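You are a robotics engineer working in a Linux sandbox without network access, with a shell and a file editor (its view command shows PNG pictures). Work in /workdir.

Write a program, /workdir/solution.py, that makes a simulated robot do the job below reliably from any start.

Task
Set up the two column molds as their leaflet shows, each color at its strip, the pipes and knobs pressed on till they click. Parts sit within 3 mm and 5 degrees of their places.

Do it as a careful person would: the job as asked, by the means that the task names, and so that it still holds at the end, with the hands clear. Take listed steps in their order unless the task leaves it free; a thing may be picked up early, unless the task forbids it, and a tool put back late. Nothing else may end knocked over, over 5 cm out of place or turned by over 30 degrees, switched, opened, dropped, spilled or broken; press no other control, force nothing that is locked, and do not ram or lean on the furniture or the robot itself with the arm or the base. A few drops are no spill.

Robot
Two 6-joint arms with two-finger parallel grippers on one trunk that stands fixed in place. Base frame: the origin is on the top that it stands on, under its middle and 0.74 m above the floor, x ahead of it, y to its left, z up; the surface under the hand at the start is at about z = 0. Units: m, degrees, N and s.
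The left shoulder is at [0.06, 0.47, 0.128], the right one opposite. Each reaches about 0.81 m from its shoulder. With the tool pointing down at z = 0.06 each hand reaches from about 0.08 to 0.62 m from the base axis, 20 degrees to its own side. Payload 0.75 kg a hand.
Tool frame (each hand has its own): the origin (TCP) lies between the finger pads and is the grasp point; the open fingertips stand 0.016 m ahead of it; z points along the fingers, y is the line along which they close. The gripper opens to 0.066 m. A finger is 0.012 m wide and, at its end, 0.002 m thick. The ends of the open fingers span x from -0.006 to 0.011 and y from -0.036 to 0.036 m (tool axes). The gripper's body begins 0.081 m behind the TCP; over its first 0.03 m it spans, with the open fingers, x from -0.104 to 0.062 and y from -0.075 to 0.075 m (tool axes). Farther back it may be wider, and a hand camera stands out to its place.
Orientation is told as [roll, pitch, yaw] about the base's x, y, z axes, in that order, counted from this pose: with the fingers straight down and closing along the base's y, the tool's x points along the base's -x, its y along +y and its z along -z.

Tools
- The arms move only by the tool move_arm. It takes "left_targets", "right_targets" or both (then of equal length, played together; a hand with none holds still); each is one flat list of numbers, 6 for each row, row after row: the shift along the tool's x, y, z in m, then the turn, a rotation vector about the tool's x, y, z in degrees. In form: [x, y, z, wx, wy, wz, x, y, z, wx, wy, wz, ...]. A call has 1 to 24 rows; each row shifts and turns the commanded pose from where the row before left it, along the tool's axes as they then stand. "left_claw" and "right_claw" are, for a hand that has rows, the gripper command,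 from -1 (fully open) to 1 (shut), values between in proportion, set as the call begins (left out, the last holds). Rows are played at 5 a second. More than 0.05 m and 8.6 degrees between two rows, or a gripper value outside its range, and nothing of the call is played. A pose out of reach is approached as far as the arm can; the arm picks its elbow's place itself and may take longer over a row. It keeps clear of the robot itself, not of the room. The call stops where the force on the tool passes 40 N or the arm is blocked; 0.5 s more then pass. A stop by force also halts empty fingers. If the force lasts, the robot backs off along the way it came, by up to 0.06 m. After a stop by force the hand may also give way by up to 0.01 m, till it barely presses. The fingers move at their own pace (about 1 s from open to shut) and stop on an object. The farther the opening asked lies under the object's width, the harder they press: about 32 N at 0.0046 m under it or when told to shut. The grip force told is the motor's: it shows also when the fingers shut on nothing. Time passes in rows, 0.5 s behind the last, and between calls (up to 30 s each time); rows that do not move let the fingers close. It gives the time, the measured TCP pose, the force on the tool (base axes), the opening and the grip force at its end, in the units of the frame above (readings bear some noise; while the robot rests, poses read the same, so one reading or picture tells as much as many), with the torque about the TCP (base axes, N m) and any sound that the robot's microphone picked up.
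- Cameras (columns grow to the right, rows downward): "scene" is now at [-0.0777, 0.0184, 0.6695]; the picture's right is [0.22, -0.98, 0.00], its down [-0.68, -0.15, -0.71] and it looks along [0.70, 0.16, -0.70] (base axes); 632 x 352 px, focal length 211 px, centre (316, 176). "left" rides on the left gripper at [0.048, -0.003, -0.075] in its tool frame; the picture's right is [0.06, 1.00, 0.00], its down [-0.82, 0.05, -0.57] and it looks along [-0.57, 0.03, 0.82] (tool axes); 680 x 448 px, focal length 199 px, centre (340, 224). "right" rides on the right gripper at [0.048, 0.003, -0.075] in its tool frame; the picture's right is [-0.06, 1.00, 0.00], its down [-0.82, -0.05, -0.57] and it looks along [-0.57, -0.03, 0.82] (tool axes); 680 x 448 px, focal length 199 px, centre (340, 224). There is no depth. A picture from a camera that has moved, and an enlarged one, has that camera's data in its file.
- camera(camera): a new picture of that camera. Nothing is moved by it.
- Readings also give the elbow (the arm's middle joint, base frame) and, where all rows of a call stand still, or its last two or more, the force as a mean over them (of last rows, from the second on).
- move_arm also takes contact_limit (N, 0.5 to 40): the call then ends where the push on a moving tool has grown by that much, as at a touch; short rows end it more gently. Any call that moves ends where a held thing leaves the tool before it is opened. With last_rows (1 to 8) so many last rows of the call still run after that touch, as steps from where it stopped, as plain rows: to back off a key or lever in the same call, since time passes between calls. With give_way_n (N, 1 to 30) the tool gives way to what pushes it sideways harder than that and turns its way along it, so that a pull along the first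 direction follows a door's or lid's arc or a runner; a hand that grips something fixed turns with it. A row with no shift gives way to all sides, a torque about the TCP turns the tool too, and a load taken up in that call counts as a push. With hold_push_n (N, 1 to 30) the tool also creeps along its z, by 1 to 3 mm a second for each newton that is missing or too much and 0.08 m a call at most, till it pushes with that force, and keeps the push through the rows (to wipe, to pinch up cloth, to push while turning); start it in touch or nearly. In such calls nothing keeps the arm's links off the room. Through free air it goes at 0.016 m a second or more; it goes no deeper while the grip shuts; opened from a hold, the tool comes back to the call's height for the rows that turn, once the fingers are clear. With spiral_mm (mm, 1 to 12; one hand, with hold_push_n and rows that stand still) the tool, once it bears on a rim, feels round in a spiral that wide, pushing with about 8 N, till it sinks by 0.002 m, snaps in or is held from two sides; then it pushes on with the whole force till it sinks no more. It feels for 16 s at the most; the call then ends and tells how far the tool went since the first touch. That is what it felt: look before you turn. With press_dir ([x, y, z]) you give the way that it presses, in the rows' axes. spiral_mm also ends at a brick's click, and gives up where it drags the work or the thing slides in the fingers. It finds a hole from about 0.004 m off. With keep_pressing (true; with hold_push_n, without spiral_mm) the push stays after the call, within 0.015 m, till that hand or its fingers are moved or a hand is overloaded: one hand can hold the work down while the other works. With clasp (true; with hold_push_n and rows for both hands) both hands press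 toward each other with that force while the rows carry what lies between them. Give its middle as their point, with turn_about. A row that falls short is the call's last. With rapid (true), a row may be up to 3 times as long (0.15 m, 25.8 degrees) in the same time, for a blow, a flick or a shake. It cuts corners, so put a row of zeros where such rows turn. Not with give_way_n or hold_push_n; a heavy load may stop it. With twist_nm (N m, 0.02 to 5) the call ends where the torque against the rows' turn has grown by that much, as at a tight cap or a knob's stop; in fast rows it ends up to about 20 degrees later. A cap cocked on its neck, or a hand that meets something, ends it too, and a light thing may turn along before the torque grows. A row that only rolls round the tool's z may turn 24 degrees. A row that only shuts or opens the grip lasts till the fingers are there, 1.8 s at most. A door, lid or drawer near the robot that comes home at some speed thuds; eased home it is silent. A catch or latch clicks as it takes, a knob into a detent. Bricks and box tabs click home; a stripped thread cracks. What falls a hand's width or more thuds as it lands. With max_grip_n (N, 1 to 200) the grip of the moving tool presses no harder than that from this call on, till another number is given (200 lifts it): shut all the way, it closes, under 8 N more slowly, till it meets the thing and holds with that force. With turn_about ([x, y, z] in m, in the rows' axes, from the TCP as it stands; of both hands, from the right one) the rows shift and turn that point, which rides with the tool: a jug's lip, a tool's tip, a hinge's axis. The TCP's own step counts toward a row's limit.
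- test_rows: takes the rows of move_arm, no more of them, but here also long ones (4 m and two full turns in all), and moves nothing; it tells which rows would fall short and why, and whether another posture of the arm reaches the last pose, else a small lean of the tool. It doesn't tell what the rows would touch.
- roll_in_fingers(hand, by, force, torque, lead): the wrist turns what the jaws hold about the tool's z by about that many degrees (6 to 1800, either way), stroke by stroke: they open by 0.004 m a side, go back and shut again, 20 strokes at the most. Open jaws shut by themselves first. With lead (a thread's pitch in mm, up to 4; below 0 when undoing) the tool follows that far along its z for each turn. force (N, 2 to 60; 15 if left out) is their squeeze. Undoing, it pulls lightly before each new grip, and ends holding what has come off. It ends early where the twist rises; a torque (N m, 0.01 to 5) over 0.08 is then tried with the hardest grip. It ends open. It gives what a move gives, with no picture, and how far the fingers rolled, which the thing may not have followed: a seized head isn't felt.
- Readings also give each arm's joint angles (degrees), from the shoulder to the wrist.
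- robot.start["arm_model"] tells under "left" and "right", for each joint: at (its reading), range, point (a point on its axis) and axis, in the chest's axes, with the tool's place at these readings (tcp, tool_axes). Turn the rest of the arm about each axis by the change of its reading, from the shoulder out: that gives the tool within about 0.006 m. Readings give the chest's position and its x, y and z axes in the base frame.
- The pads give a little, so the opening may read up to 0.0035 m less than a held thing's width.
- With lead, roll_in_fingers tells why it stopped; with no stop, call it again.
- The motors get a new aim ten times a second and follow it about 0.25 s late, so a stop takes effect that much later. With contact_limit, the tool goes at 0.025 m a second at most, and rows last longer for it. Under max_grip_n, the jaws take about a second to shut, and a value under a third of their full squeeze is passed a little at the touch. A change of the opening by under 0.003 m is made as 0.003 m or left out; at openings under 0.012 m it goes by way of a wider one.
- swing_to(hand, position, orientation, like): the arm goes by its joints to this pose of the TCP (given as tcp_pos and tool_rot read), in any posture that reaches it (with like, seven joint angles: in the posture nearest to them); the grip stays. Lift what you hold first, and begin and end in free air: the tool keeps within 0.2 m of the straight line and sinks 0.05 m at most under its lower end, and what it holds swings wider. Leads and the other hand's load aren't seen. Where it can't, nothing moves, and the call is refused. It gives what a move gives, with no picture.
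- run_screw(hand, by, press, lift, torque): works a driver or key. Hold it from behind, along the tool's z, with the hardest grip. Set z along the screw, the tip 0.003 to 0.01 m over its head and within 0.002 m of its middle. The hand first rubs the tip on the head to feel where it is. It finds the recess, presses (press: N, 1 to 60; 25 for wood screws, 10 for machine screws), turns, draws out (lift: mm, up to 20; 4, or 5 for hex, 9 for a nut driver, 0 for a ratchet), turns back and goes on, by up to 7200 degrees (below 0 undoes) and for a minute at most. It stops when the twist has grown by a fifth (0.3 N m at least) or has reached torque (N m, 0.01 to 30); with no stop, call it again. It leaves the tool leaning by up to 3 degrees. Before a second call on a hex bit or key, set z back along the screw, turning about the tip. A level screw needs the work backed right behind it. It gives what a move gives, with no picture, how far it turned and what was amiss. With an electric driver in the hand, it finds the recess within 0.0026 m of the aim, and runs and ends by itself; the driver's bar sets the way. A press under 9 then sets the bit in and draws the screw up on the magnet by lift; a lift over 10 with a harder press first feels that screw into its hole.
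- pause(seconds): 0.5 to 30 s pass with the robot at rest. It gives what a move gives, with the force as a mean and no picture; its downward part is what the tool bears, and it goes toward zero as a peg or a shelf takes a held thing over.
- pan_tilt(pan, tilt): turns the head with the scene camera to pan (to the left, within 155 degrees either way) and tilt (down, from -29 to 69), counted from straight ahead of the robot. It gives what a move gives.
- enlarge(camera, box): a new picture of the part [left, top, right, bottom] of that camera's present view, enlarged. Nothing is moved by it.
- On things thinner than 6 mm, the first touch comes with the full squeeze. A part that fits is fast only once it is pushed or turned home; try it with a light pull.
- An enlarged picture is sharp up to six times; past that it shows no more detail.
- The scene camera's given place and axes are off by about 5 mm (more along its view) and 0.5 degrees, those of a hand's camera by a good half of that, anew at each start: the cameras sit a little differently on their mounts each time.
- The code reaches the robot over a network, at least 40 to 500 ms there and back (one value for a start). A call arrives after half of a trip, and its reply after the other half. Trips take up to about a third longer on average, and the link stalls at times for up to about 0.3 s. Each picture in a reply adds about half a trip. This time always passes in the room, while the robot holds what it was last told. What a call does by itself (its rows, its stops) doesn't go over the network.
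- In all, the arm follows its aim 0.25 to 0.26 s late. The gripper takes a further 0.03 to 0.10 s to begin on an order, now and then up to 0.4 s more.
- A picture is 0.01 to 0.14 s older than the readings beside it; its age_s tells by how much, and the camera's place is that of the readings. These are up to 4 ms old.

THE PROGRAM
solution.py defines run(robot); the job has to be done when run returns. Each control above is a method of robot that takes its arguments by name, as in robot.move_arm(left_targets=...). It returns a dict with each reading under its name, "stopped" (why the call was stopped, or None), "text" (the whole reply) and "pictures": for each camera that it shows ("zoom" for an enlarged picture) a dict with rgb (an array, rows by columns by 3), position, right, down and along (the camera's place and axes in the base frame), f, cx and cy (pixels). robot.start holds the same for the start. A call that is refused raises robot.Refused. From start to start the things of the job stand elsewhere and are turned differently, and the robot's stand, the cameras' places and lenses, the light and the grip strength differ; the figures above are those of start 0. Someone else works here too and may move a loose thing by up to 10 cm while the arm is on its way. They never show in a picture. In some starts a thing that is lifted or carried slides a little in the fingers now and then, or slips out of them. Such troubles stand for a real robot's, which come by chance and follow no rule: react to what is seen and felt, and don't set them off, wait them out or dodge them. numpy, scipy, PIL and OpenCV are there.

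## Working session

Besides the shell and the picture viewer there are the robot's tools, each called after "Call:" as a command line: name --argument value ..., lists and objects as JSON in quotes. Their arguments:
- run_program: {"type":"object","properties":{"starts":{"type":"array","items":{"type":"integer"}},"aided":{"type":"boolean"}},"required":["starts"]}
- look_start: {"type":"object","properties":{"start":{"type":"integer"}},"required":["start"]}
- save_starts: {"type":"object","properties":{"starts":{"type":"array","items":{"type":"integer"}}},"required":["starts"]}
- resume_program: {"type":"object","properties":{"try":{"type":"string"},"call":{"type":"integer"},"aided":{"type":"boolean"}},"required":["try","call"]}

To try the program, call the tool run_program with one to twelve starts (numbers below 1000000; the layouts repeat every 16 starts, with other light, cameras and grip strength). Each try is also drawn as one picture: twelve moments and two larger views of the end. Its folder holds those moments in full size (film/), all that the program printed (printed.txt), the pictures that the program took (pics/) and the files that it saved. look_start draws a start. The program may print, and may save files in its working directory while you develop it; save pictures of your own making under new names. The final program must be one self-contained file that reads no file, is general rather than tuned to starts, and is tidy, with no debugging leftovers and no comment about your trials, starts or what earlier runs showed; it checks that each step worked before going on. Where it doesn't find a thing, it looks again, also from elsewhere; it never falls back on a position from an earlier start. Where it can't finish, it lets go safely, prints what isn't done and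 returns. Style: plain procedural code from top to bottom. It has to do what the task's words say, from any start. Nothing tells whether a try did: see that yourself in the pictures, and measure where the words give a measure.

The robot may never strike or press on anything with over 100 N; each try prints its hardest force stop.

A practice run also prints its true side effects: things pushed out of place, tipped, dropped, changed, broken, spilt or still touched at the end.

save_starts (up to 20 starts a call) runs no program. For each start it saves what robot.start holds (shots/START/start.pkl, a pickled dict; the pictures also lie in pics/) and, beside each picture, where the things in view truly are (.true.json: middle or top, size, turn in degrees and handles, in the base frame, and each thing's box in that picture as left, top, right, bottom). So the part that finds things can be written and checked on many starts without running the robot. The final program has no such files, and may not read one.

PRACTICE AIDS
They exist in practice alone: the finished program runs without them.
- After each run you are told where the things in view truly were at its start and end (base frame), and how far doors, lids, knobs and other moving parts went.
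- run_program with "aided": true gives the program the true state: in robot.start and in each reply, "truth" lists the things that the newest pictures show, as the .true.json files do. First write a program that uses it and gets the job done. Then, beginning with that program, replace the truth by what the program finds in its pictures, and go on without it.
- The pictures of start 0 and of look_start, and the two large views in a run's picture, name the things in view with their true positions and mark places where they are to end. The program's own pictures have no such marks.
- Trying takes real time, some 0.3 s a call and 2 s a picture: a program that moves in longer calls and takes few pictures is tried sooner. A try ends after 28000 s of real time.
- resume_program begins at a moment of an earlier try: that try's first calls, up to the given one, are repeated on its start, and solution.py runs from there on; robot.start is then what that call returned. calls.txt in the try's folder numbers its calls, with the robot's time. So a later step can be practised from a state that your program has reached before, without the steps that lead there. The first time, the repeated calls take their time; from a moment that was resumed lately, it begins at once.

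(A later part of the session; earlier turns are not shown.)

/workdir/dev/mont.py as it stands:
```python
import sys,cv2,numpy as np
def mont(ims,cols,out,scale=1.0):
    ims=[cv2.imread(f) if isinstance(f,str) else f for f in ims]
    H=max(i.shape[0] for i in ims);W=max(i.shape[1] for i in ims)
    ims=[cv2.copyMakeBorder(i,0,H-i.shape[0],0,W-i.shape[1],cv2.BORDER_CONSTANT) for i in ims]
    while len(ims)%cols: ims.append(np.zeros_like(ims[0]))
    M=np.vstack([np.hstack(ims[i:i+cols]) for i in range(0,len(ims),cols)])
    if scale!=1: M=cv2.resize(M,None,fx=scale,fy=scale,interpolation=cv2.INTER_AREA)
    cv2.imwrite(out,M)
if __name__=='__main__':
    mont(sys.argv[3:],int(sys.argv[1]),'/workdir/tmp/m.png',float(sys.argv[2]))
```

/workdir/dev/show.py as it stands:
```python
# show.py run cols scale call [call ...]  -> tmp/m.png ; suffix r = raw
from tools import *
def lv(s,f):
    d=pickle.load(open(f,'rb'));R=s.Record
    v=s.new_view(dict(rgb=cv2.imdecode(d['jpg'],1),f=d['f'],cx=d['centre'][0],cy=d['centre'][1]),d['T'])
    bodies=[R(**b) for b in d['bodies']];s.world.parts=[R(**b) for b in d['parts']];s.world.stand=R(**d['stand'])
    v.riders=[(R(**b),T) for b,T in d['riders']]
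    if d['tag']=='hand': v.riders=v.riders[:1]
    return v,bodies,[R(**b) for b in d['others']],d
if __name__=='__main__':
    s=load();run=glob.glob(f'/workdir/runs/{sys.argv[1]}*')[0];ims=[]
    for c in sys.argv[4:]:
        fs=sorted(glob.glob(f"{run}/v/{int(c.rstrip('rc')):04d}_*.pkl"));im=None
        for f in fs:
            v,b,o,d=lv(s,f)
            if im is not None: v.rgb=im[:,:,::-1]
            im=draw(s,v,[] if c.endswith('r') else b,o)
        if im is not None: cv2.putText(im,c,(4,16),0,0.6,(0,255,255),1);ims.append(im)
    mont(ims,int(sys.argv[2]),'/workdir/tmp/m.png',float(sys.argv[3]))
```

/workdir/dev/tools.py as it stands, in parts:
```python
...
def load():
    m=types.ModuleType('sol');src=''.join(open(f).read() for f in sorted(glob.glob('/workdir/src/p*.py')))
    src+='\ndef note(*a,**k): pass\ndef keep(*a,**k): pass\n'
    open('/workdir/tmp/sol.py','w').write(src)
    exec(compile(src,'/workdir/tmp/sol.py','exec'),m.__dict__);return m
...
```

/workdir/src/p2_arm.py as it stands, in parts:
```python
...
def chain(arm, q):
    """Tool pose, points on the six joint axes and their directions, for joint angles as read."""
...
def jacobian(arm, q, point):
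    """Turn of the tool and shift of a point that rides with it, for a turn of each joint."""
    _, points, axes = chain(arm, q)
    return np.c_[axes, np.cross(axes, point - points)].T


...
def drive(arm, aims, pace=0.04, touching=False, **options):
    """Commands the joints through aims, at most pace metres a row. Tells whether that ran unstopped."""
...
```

```bash
cd /workdir && for s in 1 7; do echo "--- $s"; grep -v -e ' search ' -e steer -e calibrated -e ' sight ' -e ' follow ' runs/018_start$s/log.txt | cut -c1-130 | grep -v -e ' look ' -e 'in hand' -e 'STEP (in' -e ' rod ' ; done
```

```text
--- 1
0 lens right [-0.0 -0.1 0.3 -0.4 1.2 -2.1] 1.00
1 lens left [0.2 0.2 -0.2 1.4 -1.0 -1.5] 1.00
8 stand [0.359 0.091 0.000] 1.00 [0.006 0.003 -0.002 -0.000 0.003 0.005] {'pink': np.float64(0.046), 'blue': np.float64(-0.046)}
17 ==== STEP (cup blue) clock 3.90 real 18
20 plan cup blue left 0.00 2.33 True
27 play [0.197 0.585 0.291 0.127 0.180 0.180] [0.076 -0.001 -0.299 0.106 -0.302 -0.171]
54 gripped 0.055 [0.236 -0.467 0.109] [-1.3 -0.8 -0.7]
65 entry cup 0 2.01 [-1.1 1.6] [-1.4 2.3 3.1]
72 entry cup 1 3.73 [1.0 0.4] [-5.6 6.3 5.6]
73 lowered 3.78 [-1.4 1.4 12.0]
77 placed cup blue [-0.56 -0.35 0.80] 0.082 0.97
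77 ==== STEP (cup pink) clock 123.10 real 104
81 plan cup pink left 0.00 2.01 True
92 gripped 0.055 [0.371 -0.175 0.202] [-0.429 -0.222 -0.188]
103 entry cup 0 1.54 [0.7 1.5] [-1.6 0.8 4.0]
112 entry cup 1 1.29 [0.68 -0.83] [-1.3 2.0 0.3]
117 entry cup 2 3.29 [-0.246 -0.595] [-1.6 1.5 1.7]
118 lowered 0.492 [-1.9 2.7 2.8]
122 placed cup pink [0.34 0.37 0.79] 0.010 0.93
122 ==== STEP (pipe blue) clock 182.20 real 161
126 plan pipe blue left 60.00 1.01 True
136 gripped 0.049 [-0.213 -0.203 -0.265] [0.5 -0.3 1.1]
145 entry pipe 0 3.09 [-2.3 0.3] [-1.1 0.2 1.4]
147 lowered -0.553 [-6.3 4.2 -0.1]
148   press 5 [-0.433 0.396 0.033] [0.1 -0.7 -1.5] [5.8 -2.6 10.5] False
149   press 10 [-0.358 0.372 0.100] [-0.4 -0.6 -1.4] [-3.9 1.5 14.0] False
150   press 15 [-0.266 0.329 0.038] [-0.5 -0.3 -1.8] [1.3 -2.1 20.4] False
151 HEARD heard: snap
151   press 20 [-0.272 0.198 -0.085] [-0.5 -0.1 -2.8] [0.6 -2.2 25.9] True
155 placed pipe blue [-2.6 -0.9 -3.4] 0.276 0.86
155 ==== STEP (pipe pink) clock 228.70 real 212
160 plan pipe pink left 60.00 2.25 True
171 gripped 0.048 [-0.016 -0.418 0.163] [-2.0 -1.1 -1.9]
181 entry pipe 0 4.28 [-0.86 -0.35] [-0.3 2.2 0.8]
183 lowered 1.02 [-0.4 1.4 5.7]
184   press 5 [0.14 -0.61 0.02] [0.13 -0.30 0.81] [0.5 -1.4 9.5] False
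185   press 10 [0.165 -0.593 0.057] [0.037 -0.026 0.572] [0.7 0.4 14.9] False
186 HEARD heard: snap
186   press 15 [-0.016 -0.374 0.085] [0.129 -0.210 -0.169] [-0.6 0.4 20.8] True
190 placed pipe pink [0.4 0.2 -1.1] 0.104 0.89
190 ==== STEP (screen blue) clock 279.20 real 258
195 plan screen blue left -15.00 0.361 True
206 gripped 0.006 [0.101 -0.467 -0.124] [-0.59 0.53 0.89]
219 entry screen 0 10.05 [1.5 0.1] [-3.6 4.6 -2.7]
225 lowered -0.006 [-1.9 2.8 0.3]
229 placed screen blue [0.14 -0.80 0.00] 0.000 0.98
229 ==== STEP (screen pink) clock 339.80 real 308
233 plan screen pink left 0.00 0.002 True
243 gripped 0.006 [0.156 -0.476 0.024] [-0.9 -0.7 1.0]
256 entry screen 0 6.17 [-2.4 1.9] [-3.6 3.9 -3.2]
261 lowered 0.83 [-2.2 1.9 1.1]
265 placed screen pink [0.9 -0.8 0.0] 0.000 1.00
265 ==== STEP (bar None) clock 390.60 real 357
269 plan bar None left 15.00 2.78 True
279 gripped 0.021 [0.6 -1.0 -0.1] [-1.3 -0.0 -1.0]
289 entry bar 0 6.64 [0.49 -0.66] [-2.6 1.4 -0.3]
291 lowered 2.64 [-2.8 4.8 11.1]
295 placed bar None [0.7 -0.1 -0.9] 0.132 0.99
295 ==== STEP (knob blue) clock 433.10 real 400
299 plan knob blue left 0.00 0.351 True
310 gripped 0.021 [-0.199 -0.190 -0.190] [0.74 0.17 0.41]
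321 entry knob 0 3.02 [0.549 0.032] [2.0 -2.2 1.3]
322 lowered 5.57 [-4.2 5.1 -2.0]
323   press 5 [0.77 0.76 0.00] [0.35 0.35 0.75] [4.9 -5.6 9.8] False
324 HEARD heard: snap
324   press 10 [-0.066 0.213 0.147] [0.03 0.80 -0.08] [3.8 -4.4 15.9] True
328 placed knob blue [-0.7 0.3 -1.5] 0.163 1.00
328 ==== STEP (knob pink) clock 482.60 real 445
333 plan knob pink left 0.00 0.307 True
346 gripped 0.020 [-0.455 0.187 0.492] [0.86 0.13 -0.90]
355 entry knob 0 6.20 [0.3 1.1] [-3.1 3.0 -0.6]
356 lowered 0.694 [-1.9 2.3 3.0]
357   press 5 [0.384 0.547 -0.070] [0.61 -0.25 -0.38] [2.8 -3.2 12.3] False
358   press 10 [0.044 0.191 0.046] [0.58 0.08 -0.71] [-0.4 0.3 15.9] False
359 HEARD heard: snap
359   press 15 [0.179 0.218 0.050] [0.3 1.0 -1.4] [1.2 -0.7 17.9] True
363 placed knob pink [0.486 -0.024 -0.560] 0.226 1.00
367 END clock 537.10 real 499
--- 7
0 lens right [0.7 0.3 -0.7 1.0 1.8 3.2] 0.98
1 lens left [0.9 0.1 -1.7 -2.2 -0.4 -0.1] 1.00
8 stand [0.368 0.102 0.000] 0.99 [0.002 0.002 -0.002 -0.000 0.004 0.006] {'pink': np.float64(0.046), 'blue': np.float64(-0.046)}
17 ==== STEP (cup blue) clock 6.20 real 20
20 plan cup blue left 0.00 2.32 True
28 play [0.101 0.470 0.389 0.080 0.111 0.180] [0.053 -0.171 -0.000 0.356 -0.428 0.473]
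55 gripped 0.055 [-0.147 0.132 0.197] [1.1 -0.1 0.6]
64 entry cup 0 3.90 [0.297 0.454] [-2.8 2.6 0.6]
65 lowered 1.98 [-1.7 2.0 4.0]
69 placed cup blue [-0.1 0.7 0.9] 0.116 0.98
69 ==== STEP (cup pink) clock 110.30 real 91
73 plan cup pink left 0.00 1.82 True
84 gripped 0.055 [0.155 -0.353 0.041] [0.1 -0.6 1.4]
94 entry cup 0 5.55 [0.288 0.248] [-0.6 -0.6 1.4]
95 lowered 0.649 [-1.7 2.6 4.4]
99 placed cup pink [0.6 -0.0 1.1] 0.091 0.95
99 ==== STEP (pipe blue) clock 146.30 real 124
103 plan pipe blue right -97.50 5.95 False
110 play [0.08 0.75 0.32 0.18 0.18 0.08] [-0.045 -0.083 -0.051 0.317 -0.266 -0.059]
139 gripped 0.049 [-0.3 -1.9 -0.2] [-0.4 -1.1 0.6]
154 lost pipe grey 0.83 2
155 plan pipe blue left 60.00 1.00 True
166 gripped 0.048 [0.027 0.061 0.110] [0.64 -0.85 0.62]
176 entry pipe 0 7.01 [-1.2 1.5] [-1.2 5.5 0.7]
178 lowered 0.322 [-2.4 1.7 6.7]
179   press 5 [0.70 -0.46 -0.09] [0.6 1.0 0.1] [1.0 -6.0 12.6] False
180   press 10 [0.74 -0.42 -0.27] [0.33 0.88 0.15] [-1.2 -0.8 17.0] False
181 HEARD heard: snap
181   press 15 [0.590 -0.544 -0.157] [0.5 1.1 -0.9] [1.4 -6.4 22.4] True
185 placed pipe blue [-0.7 1.0 -0.3] 0.482 0.81
185 ==== STEP (pipe pink) clock 288.90 real 249
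190 plan pipe pink left -67.50 3.12 False
200 gripped 0.049 [0.180 -0.362 -0.067] [-1.3 -0.5 1.9]
216 lost pipe grey 0.89 2
217 plan pipe pink left 60.00 1.37 True
228 gripped 0.048 [-0.192 -0.452 -0.235] [-0.79 0.85 0.30]
237 entry pipe 0 2.90 [1.0 -0.4] [-6.1 3.6 3.3]
239 lowered -0.552 [-2.0 1.2 6.5]
240   press 5 [-0.355 0.505 -0.158] [-0.6 -0.2 -1.0] [4.5 -1.5 12.4] False
241   press 10 [-0.440 0.424 -0.225] [-0.9 0.0 -0.9] [4.0 -1.1 15.7] False
242 HEARD heard: snap
242   press 15 [-0.333 0.227 -0.219] [-0.6 0.4 -2.1] [2.3 -0.6 20.4] True
246 placed pipe pink [-1.3 0.2 -3.5] 0.278 0.88
246 ==== STEP (screen blue) clock 370.30 real 325
251 plan screen blue right -30.00 1.44 True
265 gripped 0.006 [-1.3 -0.0 0.5] [0.1 1.5 -0.2]
273 entry screen 0 7.96 [-0.7 -0.9] [-3.2 -4.7 -2.5]
277 lowered -0.110 [1.2 2.1 2.6]
281 placed screen blue [-0.4 -1.2 -0.0] 0.000 0.90
281 ==== STEP (screen pink) clock 416.90 real 365
285 plan screen pink left 0.00 0.001 True
295 gripped 0.006 [-0.04 -0.63 -0.27] [-1.7 -1.0 0.0]
308 entry screen 0 6.90 [0.4 1.7] [-2.4 1.5 -1.2]
314 lowered 1.93 [-0.3 0.0 1.0]
318 placed screen pink [-1.0 2.2 0.0] 0.000 1.00
318 ==== STEP (bar None) clock 463.90 real 410
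322 plan bar None left 0.00 0.528 True
333 gripped 0.021 [-0.010 -0.224 0.366] [-0.19 -0.78 0.53]
343 entry bar 0 7.03 [-0.573 -0.408] [-3.7 3.3 -1.9]
345 lowered -0.335 [-2.4 1.4 3.0]
349 placed bar None [-1.3 1.4 -0.4] 0.421 0.98
349 ==== STEP (knob blue) clock 505.30 real 444
353 plan knob blue left 0.00 0.604 True
367 gripped 0.021 [0.064 -0.172 -0.346] [-0.387 -0.562 0.363]
378 entry knob 0 1.78 [-0.260 -0.422] [1.2 -0.4 2.8]
384 entry knob 1 -0.177 [1.2 -1.6] [-3.9 4.6 5.3]
391 entry knob 2 0.157 [2.3 -0.7] [-2.6 2.7 8.0]
397 entry knob 3 -0.167 [1.7 -1.4] [-1.8 3.7 6.0]
401 entry knob 4 0.114 [0.397 -0.370] [-3.0 5.3 4.0]
410 entry knob 5 0.092 [0.303 0.129] [-3.0 3.7 6.5]
420 entry knob 6 5.76 [0.7 -2.8] [-2.8 4.1 -1.4]
421 lowered 2.50 [-1.3 2.2 5.0]
422   press 5 [-0.084 0.067 -0.059] [-0.4 -1.2 1.6] [2.9 -4.0 14.6] False
423   press 10 [-0.102 -0.059 -0.067] [-0.0 -1.3 1.2] [-0.1 0.3 17.3] False
424 HEARD heard: snap
424   press 15 [0.194 0.139 -0.002] [-0.60 -0.59 0.14] [-3.6 4.7 19.5] True
428 placed knob blue [-1.0 -0.2 -2.3] 0.106 1.00
428 ==== STEP (knob pink) clock 611.80 real 555
433 plan knob pink left 0.00 0.029 True
444 gripped 0.021 [0.132 -0.245 0.010] [0.203 0.184 0.051]
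455 entry knob 0 5.21 [-0.1 -0.9] [0.3 0.6 1.9]
456 lowered 1.69 [-2.0 1.8 5.8]
457   press 5 [0.015 0.217 -0.005] [0.5 -1.4 0.6] [1.8 -2.0 13.1] False
458 HEARD heard: snap
458   press 10 [-0.001 0.077 -0.018] [0.4 -0.9 -0.2] [3.6 -2.1 17.3] True
462 placed knob pink [-0.598 0.328 -0.122] 0.281 1.00
466 END clock 658.80 real 599
```

```bash
cd /workdir && cat > dev/t9.py <<'E'
from tools import *
import json
s=load();D=s.DEG
for f in sorted(glob.glob('/workdir/shots/*/start.pkl'))[:6]:
    st=pickle.load(open(f,'rb'));print(f.split('/')[-2],st['left_tool_rot'],st['right_tool_rot'],st['left_tcp_pos'],st['right_tcp_pos'])
for run,side in (('018_start1','left'),('018_start7','left'),('018_start7','right'),('018_start8','left')):
    R=[json.loads(l) for l in open(f'/workdir/runs/{run}/drive.jsonl')]
    R=[r for r in R if r['side']==side and not r['touching']]
    sign=-1 if side=='left' else 1
    arm=s.Record(sign=sign,shoulder=s.SHOULDER*[1,-sign,1])
    A=[];b=[];W=[];meta=[]
    for r in R:
        q=np.array(r['q'])*D;lag=np.array(r['aim'])-np.array(r['q']);mv=np.array(r['q'])-np.array(r['before'])
        if r['by']=='travel': pass
        J=s.jacobian(arm,q,np.array([0.3,0.1,0.2]));Ji=np.linalg.inv(J)*[1,1,1,1e-3/D,1e-3/D,1e-3/D]
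        T,pts,ax=s.chain(arm,q)
        # gravity torque proxies
        reach=np.hypot(*(pts[3]-pts[0])[:2]);fore=np.hypot(*(pts[3]-pts[2])[:2]);hand=s.jacobian(arm,q,T[:3,3])[5]
        for j in range(6):
            if abs(mv[j])<0.5: continue
            row=np.zeros(6+6+6+2);row[:6]=Ji[j];row[6+j]=np.sign(mv[j]);row[12+j]=hand[j]*10 if j else 0
            if j==1: row[18]=np.sign(mv[j])*(reach-0.4)*10
            if j==2: row[19]=fore*10-3
            A.append(row);b.append(lag[j]);meta.append(j)
    A=np.array(A);b=np.array(b);meta=np.array(meta)
    for name,cols in (('fric+const',None),('offset+fric',list(range(12))),('all',list(range(20)))):
        B=np.c_[A[:,6:12],np.eye(6)[meta]] if cols is None else A[:,cols]
        x=np.linalg.lstsq(np.vstack([B,0.05*np.eye(B.shape[1])]),np.r_[b,np.zeros(B.shape[1])],rcond=None)[0];e=b-B@x
        print(run,side,name,len(b),'rms',np.array([e[meta==j].std() for j in range(6)]).round(2),x.round(2))
E
cd dev && python3 t9.py
```

```text
0 [0.5, 0.6, -0.1] [-0.9, 0.5, 0.2] [0.3365, 0.2477, 0.2636] [0.2883, -0.0106, 0.2135]
1 [0.5, 0.6, -0.1] [-0.1, 0.8, 0.3] [0.3022, 0.2898, 0.3115] [0.3956, -0.4697, 0.2033]
10 [0.5, 0.5, -0.2] [-0.7, 0.5, 0.2] [0.3294, 0.2579, 0.2686] [0.343, -0.081, 0.2139]
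11 [0.5, 0.6, -0.2] [-0.7, 0.6, 0.2] [0.3596, 0.2632, 0.2153] [0.3456, -0.0724, 0.2135]
12 [0.7, 0.5, -0.1] [-0.9, 0.6, 0.2] [0.2715, 0.2275, 0.3257] [0.3519, -0.0301, 0.213]
13 [0.2, 0.7, -0.1] [0.0, 0.8, -0.1] [0.3192, 0.3567, 0.2422] [0.3953, -0.4693, 0.2035]
018_start1 left fric+const 429 rms [0.31 0.54 0.51 0.51 0.31 0.38] [-0.05  0.56  0.21  0.13  0.07  0.13  0.28 -0.45  0.13  0.08 -0.13  0.06]
018_start1 left offset+fric 429 rms [0.35 0.51 0.42 0.45 0.3  0.39] [ 0.07  0.16 -0.22 -2.95 -0.36  0.13 -0.09  0.52  0.22  0.17  0.1   0.13]
018_start1 left all 429 rms [0.16 0.4  0.41 0.17 0.28 0.3 ] [ 0.58  0.82 -0.02 -1.25 -0.22 -6.53  0.16  0.54  0.28  0.16  0.07  0.15  0.    0.23  0.14  0.26  0.12  0.    0.25 -0.31]
018_start7 left fric+const 437 rms [0.24 0.51 0.51 0.47 0.29 0.38] [ 0.08  0.54  0.24  0.05  0.14  0.11  0.12 -0.46  0.19  0.5  -0.35  0.03]
018_start7 left offset+fric 437 rms [0.34 0.49 0.41 0.43 0.28 0.41] [-0.3   0.41 -0.07 -2.63 -0.85 -0.02 -0.03  0.46  0.25  0.05  0.21  0.1 ]
018_start7 left all 437 rms [0.17 0.37 0.41 0.24 0.27 0.29] [ 0.22  0.95  0.11 -0.82 -0.89 -6.56  0.17  0.54  0.26  0.08  0.18  0.09  0.    0.27  0.11  0.24  0.06  0.    0.21 -0.2 ]
018_start7 right fric+const 147 rms [0.5  0.66 0.48 0.6  0.38 0.47] [-0.18  0.35  0.24 -0.19  0.1   0.05  0.51 -0.3   0.06 -0.44 -0.2   0.38]
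018_start7 right offset+fric 147 rms [0.41 0.64 0.42 0.56 0.34 0.42] [-0.41 -0.1   0.23 -3.2   0.9  -2.75 -0.11  0.35  0.25 -0.16  0.12  0.  ]
018_start7 right all 147 rms [0.25 0.59 0.41 0.27 0.34 0.33] [ -1.06   0.46  -0.    -0.43   0.65 -11.26   0.19   0.27   0.28  -0.06   0.11   0.03   0.     0.21   0.08   0.55   0.27  -0.     0.25  -1.02]
018_start8 left fric+const 130 rms [0.25 0.53 0.42 0.37 0.25 0.32] [-0.06  0.3   0.28  0.14  0.16  0.12  0.13 -0.42 -0.01  0.25 -0.36  0.02]
018_start8 left offset+fric 130 rms [0.29 0.53 0.41 0.4  0.24 0.36] [-0.18  0.07 -0.17 -2.04 -0.53  0.54 -0.14  0.24  0.29  0.12  0.16  0.14]
018_start8 left all 130 rms [0.23 0.35 0.37 0.19 0.24 0.3 ] [ 0.31  0.87  0.02 -1.48 -0.15 -6.77  0.05  0.45  0.26 -0.06  0.15  0.06 -0.    0.25  0.22  0.56  0.09  0.    0.29 -1.14]
```

```bash
cd /workdir && cat > dev/t10.py <<'E'
from tools import *
import json
s=load();D=s.DEG
run=sys.argv[1];side=sys.argv[2];a,b=int(sys.argv[3]),int(sys.argv[4])
sign=-1 if side=='left' else 1
arm=s.Record(sign=sign,shoulder=s.SHOULDER*[1,-sign,1])
np.set_printoptions(precision=2,suppress=True,linewidth=220,formatter={'float':lambda x:'%5.2f'%x})
for l in open(f'/workdir/runs/{run}/drive.jsonl'):
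    r=json.loads(l)
    if r['side']!=side or not a<=r['call']<=b: continue
    q=np.array(r['q']);lag=np.array(r['aim'])-q;mv=q-np.array(r['before']);ask=np.array(r['aim'])-np.array(r['aimed'])
    T=s.chain(arm,q*D)[0]
    print(r['call'],r['by'][:6].ljust(6),'z%4d'%(T[2,3]*1000),'mv',np.clip(mv,-9.99,99)[:5],'lag',lag[:5],'sag',np.array(r['sag'])[1:3],'pl',np.array(r['play'])[1:2],'q23',q[1:3].round(0))
E
cd dev && python3 t10.py 018_start7 left 353 425
```

```text
354 set_gr z 356 mv [-0.27 -0.01 -0.06  0.11  0.22] lag [ 0.10 -0.94  1.08 -0.16 -0.66] sag [-0.60  0.48] pl [ 0.50] q23 [-16.00 84.00]
355 travel z 228 mv [53.65 25.10 -5.10  1.72 -9.99] lag [-0.06  0.02 -0.04  0.86 -0.56] sag [-0.60  0.48] pl [ 0.50] q23 [ 9.00 79.00]
356 travel z  82 mv [ 7.54  8.49 15.35 -3.86 -6.43] lag [ 0.10  0.24  0.55  0.60 -0.73] sag [-0.60  0.48] pl [ 0.50] q23 [18.00 94.00]
358 glide  z  48 mv [-0.03  3.07  2.24 -0.02 -5.27] lag [ 0.20  0.12  0.60  1.07 -0.92] sag [-0.46  0.22] pl [ 0.64] q23 [21.00 97.00]
360 steer  z  44 mv [ 0.02  0.45  0.14  0.45 -0.53] lag [ 0.18  0.14  0.45  1.01 -0.66] sag [-0.48  0.21] pl [ 0.61] q23 [21.00 97.00]
361 steer  z  44 mv [ 0.02  0.00  0.02  0.25 -0.30] lag [ 0.16  0.14  0.44  0.83 -0.62] sag [-0.48  0.13] pl [ 0.62] q23 [21.00 97.00]
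362 glide  z  24 mv [-0.04  1.49  1.91 -0.42 -3.54] lag [ 0.16  0.24  0.14  0.82 -0.37] sag [-0.48  0.13] pl [ 0.62] q23 [23.00 99.00]
364 steer  z  20 mv [ 0.10  0.44  0.14  0.05 -0.58] lag [ 0.31  0.47 -0.77  0.78 -0.23] sag [-0.44 -0.08] pl [ 0.66] q23 [23.00 99.00]
365 steer  z  21 mv [ 0.22  0.28 -0.70 -0.14 -0.10] lag [ 0.20  0.19 -0.47  0.92 -0.39] sag [-0.34 -0.67] pl [ 0.76] q23 [24.00 98.00]
366 steer  z  19 mv [-0.01  0.01  0.41 -0.02  0.03] lag [ 0.21  0.18 -0.14  0.94  0.14] sag [-0.34 -0.35] pl [ 0.76] q23 [24.00 99.00]
367 set_gr z  19 mv [ 0.00  0.00  0.02  0.00 -0.00] lag [ 0.20  0.18 -0.16  0.94  0.15] sag [-0.34 -0.45] pl [ 0.76] q23 [24.00 99.00]
368 glide  z  79 mv [-0.01 -4.82 -5.16  0.17 10.19] lag [ 0.13 -1.47 -0.26  0.79 -0.41] sag [-0.34 -0.45] pl [ 0.76] q23 [19.00 93.00]
370 travel z 200 mv [10.84 -9.99 -5.83  2.12  1.12] lag [-0.38 -1.07 -0.90  1.05  0.08] sag [-0.49  0.01] pl [ 0.91] q23 [ 7.00 88.00]
371 travel z 219 mv [-9.99 34.17 -9.99 -4.24 40.28] lag [-0.16 -0.76  1.71  0.72 -0.85] sag [-0.49  0.01] pl [ 0.91] q23 [41.00 29.00]
373 glide  z 179 mv [ 0.25 -4.52 16.16 -0.48 -9.99] lag [ 0.10 -1.88  0.86  0.52 -0.67] sag [-0.96  1.68] pl [ 0.43] q23 [36.00 45.00]
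375 steer  z 183 mv [ 0.03 -0.53  0.15 -0.05 -0.17] lag [ 0.07 -1.96  1.03  0.63 -0.60] sag [-1.16  0.71] pl [ 0.63] q23 [36.00 45.00]
376 steer  z 185 mv [ 0.05 -0.43  0.38 -0.01 -0.03] lag [ 0.02 -1.83  0.76  0.64 -0.57] sag [-1.23  0.67] pl [ 0.70] q23 [36.00 46.00]
377 steer  z 185 mv [ 0.00 -0.00 -0.02  0.01  0.01] lag [ 0.02 -1.83  0.78  0.63 -0.86] sag [-1.19  0.51] pl [ 0.66] q23 [35.00 46.00]
378 lower_ z 178 mv [ 0.08  0.62  0.24 -0.21 -0.45] lag [-0.06 -0.02  0.54  0.84 -0.40] sag [-1.19  0.51] pl [ 0.66] q23 [36.00 46.00]
379 lower_ z 191 mv [-0.01 -1.29 -0.36  0.08  0.38] lag [-0.05 -2.09  0.91  0.76 -0.78] sag [-1.19  0.51] pl [ 0.66] q23 [35.00 45.00]
381 steer  z 188 mv [-0.23 -0.09  0.90 -0.27 -0.70] lag [-0.21  0.16  0.04  0.76 -0.23] sag [-1.19  0.51] pl [ 0.66] q23 [35.00 46.00]
382 steer  z 184 mv [ 0.02  0.52 -0.18 -0.08  0.07] lag [-0.25 -0.23  0.22  0.73 -0.77] sag [-0.91  0.03] pl [ 0.94] q23 [35.00 46.00]
383 steer  z 184 mv [ 0.00  0.10 -0.17 -0.00 -0.00] lag [-0.28 -0.33  0.39  0.73 -0.82] sag [-0.91  0.35] pl [ 0.94] q23 [35.00 46.00]
384 lower_ z 179 mv [-0.07  0.80 -0.50 -0.08 -0.17] lag [-0.21  0.32  0.89  0.80 -0.65] sag [-0.91  0.58] pl [ 0.94] q23 [36.00 45.00]
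385 lower_ z 190 mv [-0.01 -1.42  0.39 -0.10 -0.05] lag [-0.20 -1.74  0.50  0.91 -0.60] sag [-0.91  0.58] pl [ 0.94] q23 [35.00 46.00]
387 steer  z 184 mv [ 0.05  0.20  0.86  0.03 -0.04] lag [-0.34  0.23  0.25  0.91 -0.31] sag [-0.91  0.58] pl [ 0.94] q23 [35.00 47.00]
388 steer  z 182 mv [-0.05  0.70 -0.86  0.04 -0.06] lag [-0.33 -0.48  0.59  0.91 -0.89] sag [-0.83  0.18] pl [ 1.02] q23 [36.00 46.00]
389 steer  z 183 mv [-0.04 -0.55  0.70  0.21 -0.03] lag [-0.34 -1.68  0.45  0.75 -0.32] sag [-0.83  0.62] pl [ 1.02] q23 [35.00 47.00]
390 steer  z 184 mv [-0.06  0.01 -0.07 -0.02  0.02] lag [-0.34 -1.69  0.52  0.77 -0.84] sag [-0.76  0.32] pl [ 0.95] q23 [35.00 46.00]
391 lower_ z 179 mv [-0.14  0.23  0.48 -0.07 -1.12] lag [-0.19  1.00  0.04  0.84  0.28] sag [-0.76  0.32] pl [ 0.95] q23 [35.00 47.00]
392 lower_ z 194 mv [-0.03 -1.12 -0.93 -0.02  1.07] lag [-0.16 -1.94  0.97  0.86 -0.80] sag [-0.76  0.32] pl [ 0.95] q23 [34.00 46.00]
394 steer  z 182 mv [ 0.01  0.96  0.63  0.05 -0.19] lag [ 0.01 -0.03  0.25  0.81 -0.10] sag [-0.76  0.32] pl [ 0.95] q23 [35.00 47.00]
395 steer  z 184 mv [ 0.10 -0.30  0.19 -0.09  0.02] lag [-0.02 -1.73  0.31  0.71 -0.47] sag [-0.85  0.06] pl [ 0.86] q23 [35.00 47.00]
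396 steer  z 184 mv [ 0.10 -0.03 -0.01 -0.04 -0.03] lag [-0.07 -1.70  0.31  0.74 -0.58] sag [-0.86 -0.02] pl [ 0.87] q23 [35.00 47.00]
397 lower_ z 179 mv [-0.03  0.73 -0.33 -0.12 -0.44] lag [-0.04  0.40  0.64  0.86 -0.14] sag [-0.86 -0.02] pl [ 0.87] q23 [36.00 46.00]
398 lower_ z 190 mv [ 0.08 -1.06 -0.31 -0.04  0.58] lag [-0.12 -1.98  0.95  0.91 -0.72] sag [-0.86 -0.02] pl [ 0.87] q23 [35.00 46.00]
400 steer  z 184 mv [-0.09  0.72 -0.05  0.08  0.50] lag [-0.23 -0.34  0.61  0.79 -0.55] sag [-0.86 -0.02] pl [ 0.87] q23 [35.00 46.00]
401 lower_ z 179 mv [-0.04  0.55 -0.05  0.06 -0.15] lag [-0.19  0.25  0.66  0.73 -0.41] sag [-1.00  0.12] pl [ 0.72] q23 [36.00 46.00]
402 lower_ z 187 mv [-0.03 -0.91  0.11  0.01  0.19] lag [-0.16 -2.16  0.55  0.72 -0.60] sag [-1.00  0.12] pl [ 0.72] q23 [35.00 46.00]
404 steer  z 189 mv [ 0.87 -0.12 -0.15 -0.45  0.29] lag [-0.33 -2.05  0.80  0.99 -0.67] sag [-1.00  0.12] pl [ 0.72] q23 [35.00 46.00]
405 steer  z 184 mv [ 0.06  0.32  0.37  0.12 -0.36] lag [-0.39 -0.29  0.85  0.86 -0.46] sag [-1.00  0.71] pl [ 0.72] q23 [35.00 46.00]
406 steer  z 183 mv [-0.32  0.05  0.11 -0.04 -0.01] lag [-0.20 -0.34  0.95  0.74 -0.44] sag [-1.01  0.57] pl [ 0.72] q23 [35.00 47.00]
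407 steer  z 182 mv [ 0.18  0.04  0.11 -0.15 -0.09] lag [-0.11 -2.00  0.94  0.85 -0.60] sag [-1.01  0.57] pl [ 0.72] q23 [35.00 47.00]
408 steer  z 182 mv [ 0.12 -0.05  0.07 -0.05  0.02] lag [-0.18 -2.21  0.96  0.90 -0.71] sag [-1.12  0.56] pl [ 0.83] q23 [35.00 47.00]
409 steer  z 184 mv [-0.05 -0.19  0.01  0.04 -0.03] lag [-0.34 -2.26  1.01  0.86 -0.76] sag [-1.22  0.56] pl [ 0.94] q23 [35.00 47.00]
410 lower_ z 179 mv [-0.03  0.29  0.47 -0.06 -0.53] lag [-0.31  0.54  0.53  0.92 -0.23] sag [-1.26  0.59] pl [ 0.98] q23 [35.00 47.00]
411 lower_ z 194 mv [-0.04 -1.88  0.25  0.06  0.20] lag [-0.27 -1.71  0.28  0.87 -0.43] sag [-1.26  0.59] pl [ 0.98] q23 [33.00 47.00]
413 steer  z 187 mv [-0.08  0.55  0.40 -0.03 -1.36] lag [-0.41  0.26 -0.38  0.90 -0.01] sag [-1.26  0.59] pl [ 0.98] q23 [34.00 48.00]
414 steer  z 184 mv [-0.31  0.74 -0.56  0.09  0.28] lag [-0.15 -0.25  0.18  0.81 -0.29] sag [-1.04 -0.16] pl [ 1.20] q23 [35.00 47.00]
415 steer  z 183 mv [ 0.00 -0.02  0.06  0.05  0.10] lag [ 0.10 -0.23  0.62  0.76 -0.19] sag [-1.21  0.24] pl [ 1.03] q23 [35.00 47.00]
416 steer  z 181 mv [ 0.14 -0.03  0.47 -0.03  0.00] lag [ 0.04 -0.20  0.14  0.79 -0.19] sag [-1.21  0.24] pl [ 1.03] q23 [35.00 48.00]
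417 steer  z 191 mv [ 0.06 -0.50 -0.98  0.03 -0.08] lag [-0.02 -1.94  0.47  0.75 -0.61] sag [-1.21 -0.03] pl [ 1.03] q23 [34.00 47.00]
418 steer  z 185 mv [ 0.08  0.12  0.98 -0.11  0.18] lag [-0.10  0.27  0.03  0.86 -0.09] sag [-1.08  0.46] pl [ 0.91] q23 [34.00 48.00]
419 steer  z 185 mv [-0.02  0.26 -0.52  0.06 -0.03] lag [-0.21  0.01  0.03  0.80 -0.70] sag [-0.91  0.01] pl [ 1.09] q23 [34.00 47.00]
420 lower_ z 172 mv [ 0.01  1.49 -0.14  0.05 -0.52] lag [-0.22  0.04  0.17  0.75 -0.18] sag [-0.91  0.24] pl [ 1.09] q23 [36.00 47.00]
421 lower_ z 169 mv [ 0.01  0.09  0.55  0.00 -0.06] lag [-0.23  0.89 -0.38  0.75 -0.12] sag [-0.91  0.24] pl [ 1.09] q23 [36.00 48.00]
422 press  z 168 mv [-0.00 -1.07  2.06 -0.02 -1.79] lag [-0.16  0.67  1.09  0.86 -0.39] sag [-0.91  0.24] pl [ 1.09] q23 [35.00 50.00]
423 press  z 167 mv [ 0.01 -0.02  0.12 -0.09 -0.18] lag [-0.17  1.31  1.55  1.03 -0.40] sag [-0.91  0.24] pl [ 1.09] q23 [35.00 50.00]
424 press  z 166 mv [ 0.01  0.12 -0.00 -0.01  0.25] lag [-0.18  1.83  2.00  1.12 -0.73] sag [-0.91  0.24] pl [ 1.09] q23 [35.00 50.00]
425 releas z 167 mv [-0.01 -0.07  0.04  0.06 -0.02] lag [-0.07 -0.83  0.19  0.83 -0.44] sag [-0.91  0.24] pl [ 1.09] q23 [35.00 50.00]
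```

```bash
cd /workdir && awk '$1>=272 && $1<=428' runs/018_start7/log.txt | grep -v -e steer -e ' look ' -e press | cut -c1-170; cd dev; python3 show.py 018_start7 3 0.8 372 374 380 393 412 428
```

```text
272 sight [0.117 -0.035 0.026] [-0.15 -0.49 -0.65] ((stand 65 0.97) (pipe 59 0.78) (pipe 87 0.94) (cup 64 0.91) (cup 11 0.73))
272 in hand screen [0.021 -0.165 -0.052] [0.003 -0.066 -0.206] (0.94 0.89) 94 0.007
273 entry screen 0 7.96 [-0.7 -0.9] [-3.2 -4.7 -2.5]
277 lowered -0.110 [1.2 2.1 2.6]
281 sight [-0.109 0.061 -0.067] [-0.01 0.27 0.69] ((stand 134 0.90))
281 rod blue [-0.4 -1.2 -0.0] 42 0.90
281 placed screen blue [-0.4 -1.2 -0.0] 0.000 0.90
281 ==== STEP (screen pink) clock 416.90 real 365
285 follow [-0.000 0.000 -0.000 0.000 -0.000 -0.000] 0.98
285 plan screen pink left 0.00 0.001 True
295 gripped 0.006 [-0.04 -0.63 -0.27] [-1.7 -1.0 0.0]
297 in hand screen [0.135 -0.003 0.006] [0.122 -0.127 0.053] (0.96 0.89) 75 0.006
300 sight [0.002 0.011 0.031] [-0.5 0.6 -1.4] ((stand 89 0.98) (pipe 51 0.90) (pipe 58 0.79) (cup 33 0.94) (cup 52 0.94))
300 in hand screen [0.006 -0.255 -0.000] [0.4 -0.2 -1.5] (1.02 0.97) 75 0.006
301 ==== STEP (in screenpink) clock 441.80 real 387
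302 sight [-0.074 -0.022 0.021] [0.035 0.062 0.161] ((stand 89 0.98) (pipe 47 0.94) (pipe 67 0.75) (cup 34 0.94) (cup 53 0.91))
302 in hand screen [-0.047 -0.181 -0.004] [0.23 0.01 -0.89] (1.02 0.96) 74 0.006
308 entry screen 0 6.90 [0.4 1.7] [-2.4 1.5 -1.2]
314 lowered 1.93 [-0.3 0.0 1.0]
318 sight [-0.080 0.010 -0.050] [0.11 0.69 0.37] ((stand 184 0.91))
318 rod pink [-1.0 2.2 0.0] 42 1.00
318 placed screen pink [-1.0 2.2 0.0] 0.000 1.00
318 ==== STEP (bar None) clock 463.90 real 410
322 follow [0.000 0.000 -0.000 0.000 -0.000 0.000] 0.99
322 plan bar None left 0.00 0.528 True
333 gripped 0.021 [-0.010 -0.224 0.366] [-0.19 -0.78 0.53]
335 in hand bar [-0.044 0.384 -0.126] [0.61 0.05 -0.12] (1.01 0.95) 237 0.021
338 sight [0.203 0.090 -0.031] [-0.39 0.01 -0.74] ((stand 71 0.97) (pipe 16 0.88) (pipe 14 1.00) (cup 11 0.82) (cup 9 0.89))
338 in hand bar [0.173 -0.199 -0.109] [1.1 -0.1 1.1] (0.96 0.97) 235 0.021
338 rod pink [-1.0 2.2 0.0] 42 1.00
338 rod blue [-0.4 -1.2 -0.0] 42 0.90
339 ==== STEP (in barNone) clock 491.70 real 430
340 sight [0.122 -0.027 0.067] [0.45 -0.59 0.71] ((stand 104 0.87) (pipe 11 0.636) (pipe 32 0.81) (cup 10 0.80) (cup 10 1.00))
340 in hand bar [0.199 0.367 -0.007] [0.009 -0.059 -0.142] (1.03 0.98) 238 0.021
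340 rod pink [-1.0 2.2 0.0] 42 1.00
340 rod blue [-0.4 -1.2 -0.0] 42 0.90
343 entry bar 0 7.03 [-0.573 -0.408] [-3.7 3.3 -1.9]
345 lowered -0.335 [-2.4 1.4 3.0]
349 sight [-0.211 0.061 -0.026] [0.16 0.82 -0.42] ((stand 178 0.92) (bar 207 0.98))
349 placed bar None [-1.3 1.4 -0.4] 0.421 0.98
349 ==== STEP (knob blue) clock 505.30 real 444
353 follow [0.000 0.000 0.000 0.000 0.000 -0.000] 0.98
353 plan knob blue left 0.00 0.604 True
367 gripped 0.021 [0.064 -0.172 -0.346] [-0.387 -0.562 0.363]
369 in hand knob [0.2 -2.0 0.0] [0.39 0.02 -0.62] (0.94 0.93) 56 0.021
372 sight [0.293 0.525 -0.033] [1.1 -0.5 -1.3] ((stand 84 0.99) (pipe 66 0.89) (pipe 62 0.79) (cup 38 0.95) (cup 40 0.95))
372 in hand knob [0.022 -0.484 0.003] [0.055 0.064 -0.185] (1.01 0.91) 57 0.021
372 rod blue [-0.4 -1.2 -0.0] 61 0.639
373 ==== STEP (in knobblue) clock 536.60 real 469
374 sight [0.079 0.137 0.117] [1.2 -1.1 0.1] ((stand 58 0.97) (pipe 70 0.83) (pipe 68 0.74) (cup 44 0.89) (cup 50 0.98))
374 in hand knob [-0.472 0.160 -0.078] [0.424 0.097 -0.543] (0.98 0.91) 57 0.021
374 rod blue [-0.9 -0.4 -0.0] 26 0.88
378 entry knob 0 1.78 [-0.260 -0.422] [1.2 -0.4 2.8]
380 sight [0.096 -0.057 -0.013] [0.12 -0.08 0.69] ((stand 56 0.96) (pipe 62 0.87) (pipe 65 0.75) (cup 39 0.92) (cup 46 0.93))
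380 in hand knob [0.064 -0.592 0.014] [-0.089 -0.064 -0.072] (0.98 0.93) 56 0.021
380 rod blue [2.4 1.1 0.0] 47 0.617
384 entry knob 1 -0.177 [1.2 -1.6] [-3.9 4.6 5.3]
386 sight [-0.047 0.179 -0.042] [0.351 0.036 -0.115] ((stand 58 0.95) (pipe 58 0.78) (pipe 63 0.86) (cup 43 0.88) (cup 46 0.96))
386 in hand knob [0.073 0.381 0.013] [0.068 0.045 0.048] (1.00 0.95) 56 0.021
386 rod blue [2.9 1.5 -0.0] 50 0.560
391 entry knob 2 0.157 [2.3 -0.7] [-2.6 2.7 8.0]
393 sight [-0.002 -0.049 0.029] [-0.097 -0.389 0.183] ((stand 58 0.95) (pipe 55 0.76) (pipe 64 0.83) (cup 43 0.84) (cup 46 0.96))
393 in hand knob [0.098 -0.314 0.019] [-0.086 -0.018 0.048] (0.96 0.93) 56 0.021
393 rod blue [2.9 1.5 -0.0] 27 0.74
397 entry knob 3 -0.167 [1.7 -1.4] [-1.8 3.7 6.0]
399 sight [0.070 0.072 -0.053] [0.131 0.292 -0.423] ((stand 58 0.97) (pipe 59 0.78) (pipe 63 0.83) (cup 43 0.86) (cup 46 0.87))
399 in hand knob [0.057 0.055 0.011] [0.005 -0.007 0.012] (0.96 0.93) 56 0.021
399 rod blue [2.8 2.8 0.0] 34 0.71
401 entry knob 4 0.114 [0.397 -0.370] [-3.0 5.3 4.0]
403 sight [-0.010 0.003 0.021] [-0.087 -0.049 0.147] ((stand 59 0.92) (pipe 55 0.673) (pipe 62 0.82) (cup 43 0.88) (cup 46 0.93))
403 in hand knob [-0.202 -0.530 -0.047] [0.065 -0.010 -0.265] (1.01 0.98) 56 0.021
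403 rod blue [-2.2 0.5 0.0] 0 0.00
410 entry knob 5 0.092 [0.303 0.129] [-3.0 3.7 6.5]
412 sight [-0.082 -0.351 0.056] [-0.7 0.3 1.1] ((stand 98 0.89) (pipe 52 0.79) (pipe 65 0.77) (cup 39 0.92) (cup 42 0.98))
412 in hand knob [0.093 -0.225 0.024] [-0.116 -0.003 0.091] (0.98 0.93) 56 0.021
412 rod blue [0.88 -0.22 -0.00] 10 0.90
420 entry knob 6 5.76 [0.7 -2.8] [-2.8 4.1 -1.4]
421 lowered 2.50 [-1.3 2.2 5.0]
424 HEARD heard: snap
428 sight [-0.001 -0.078 -0.048] [-1.5 0.7 -2.2] ((stand 154 0.94) (knob 61 1.00))
428 placed knob blue [-1.0 -0.2 -2.3] 0.106 1.00
428 ==== STEP (knob pink) clock 611.80 real 555
```

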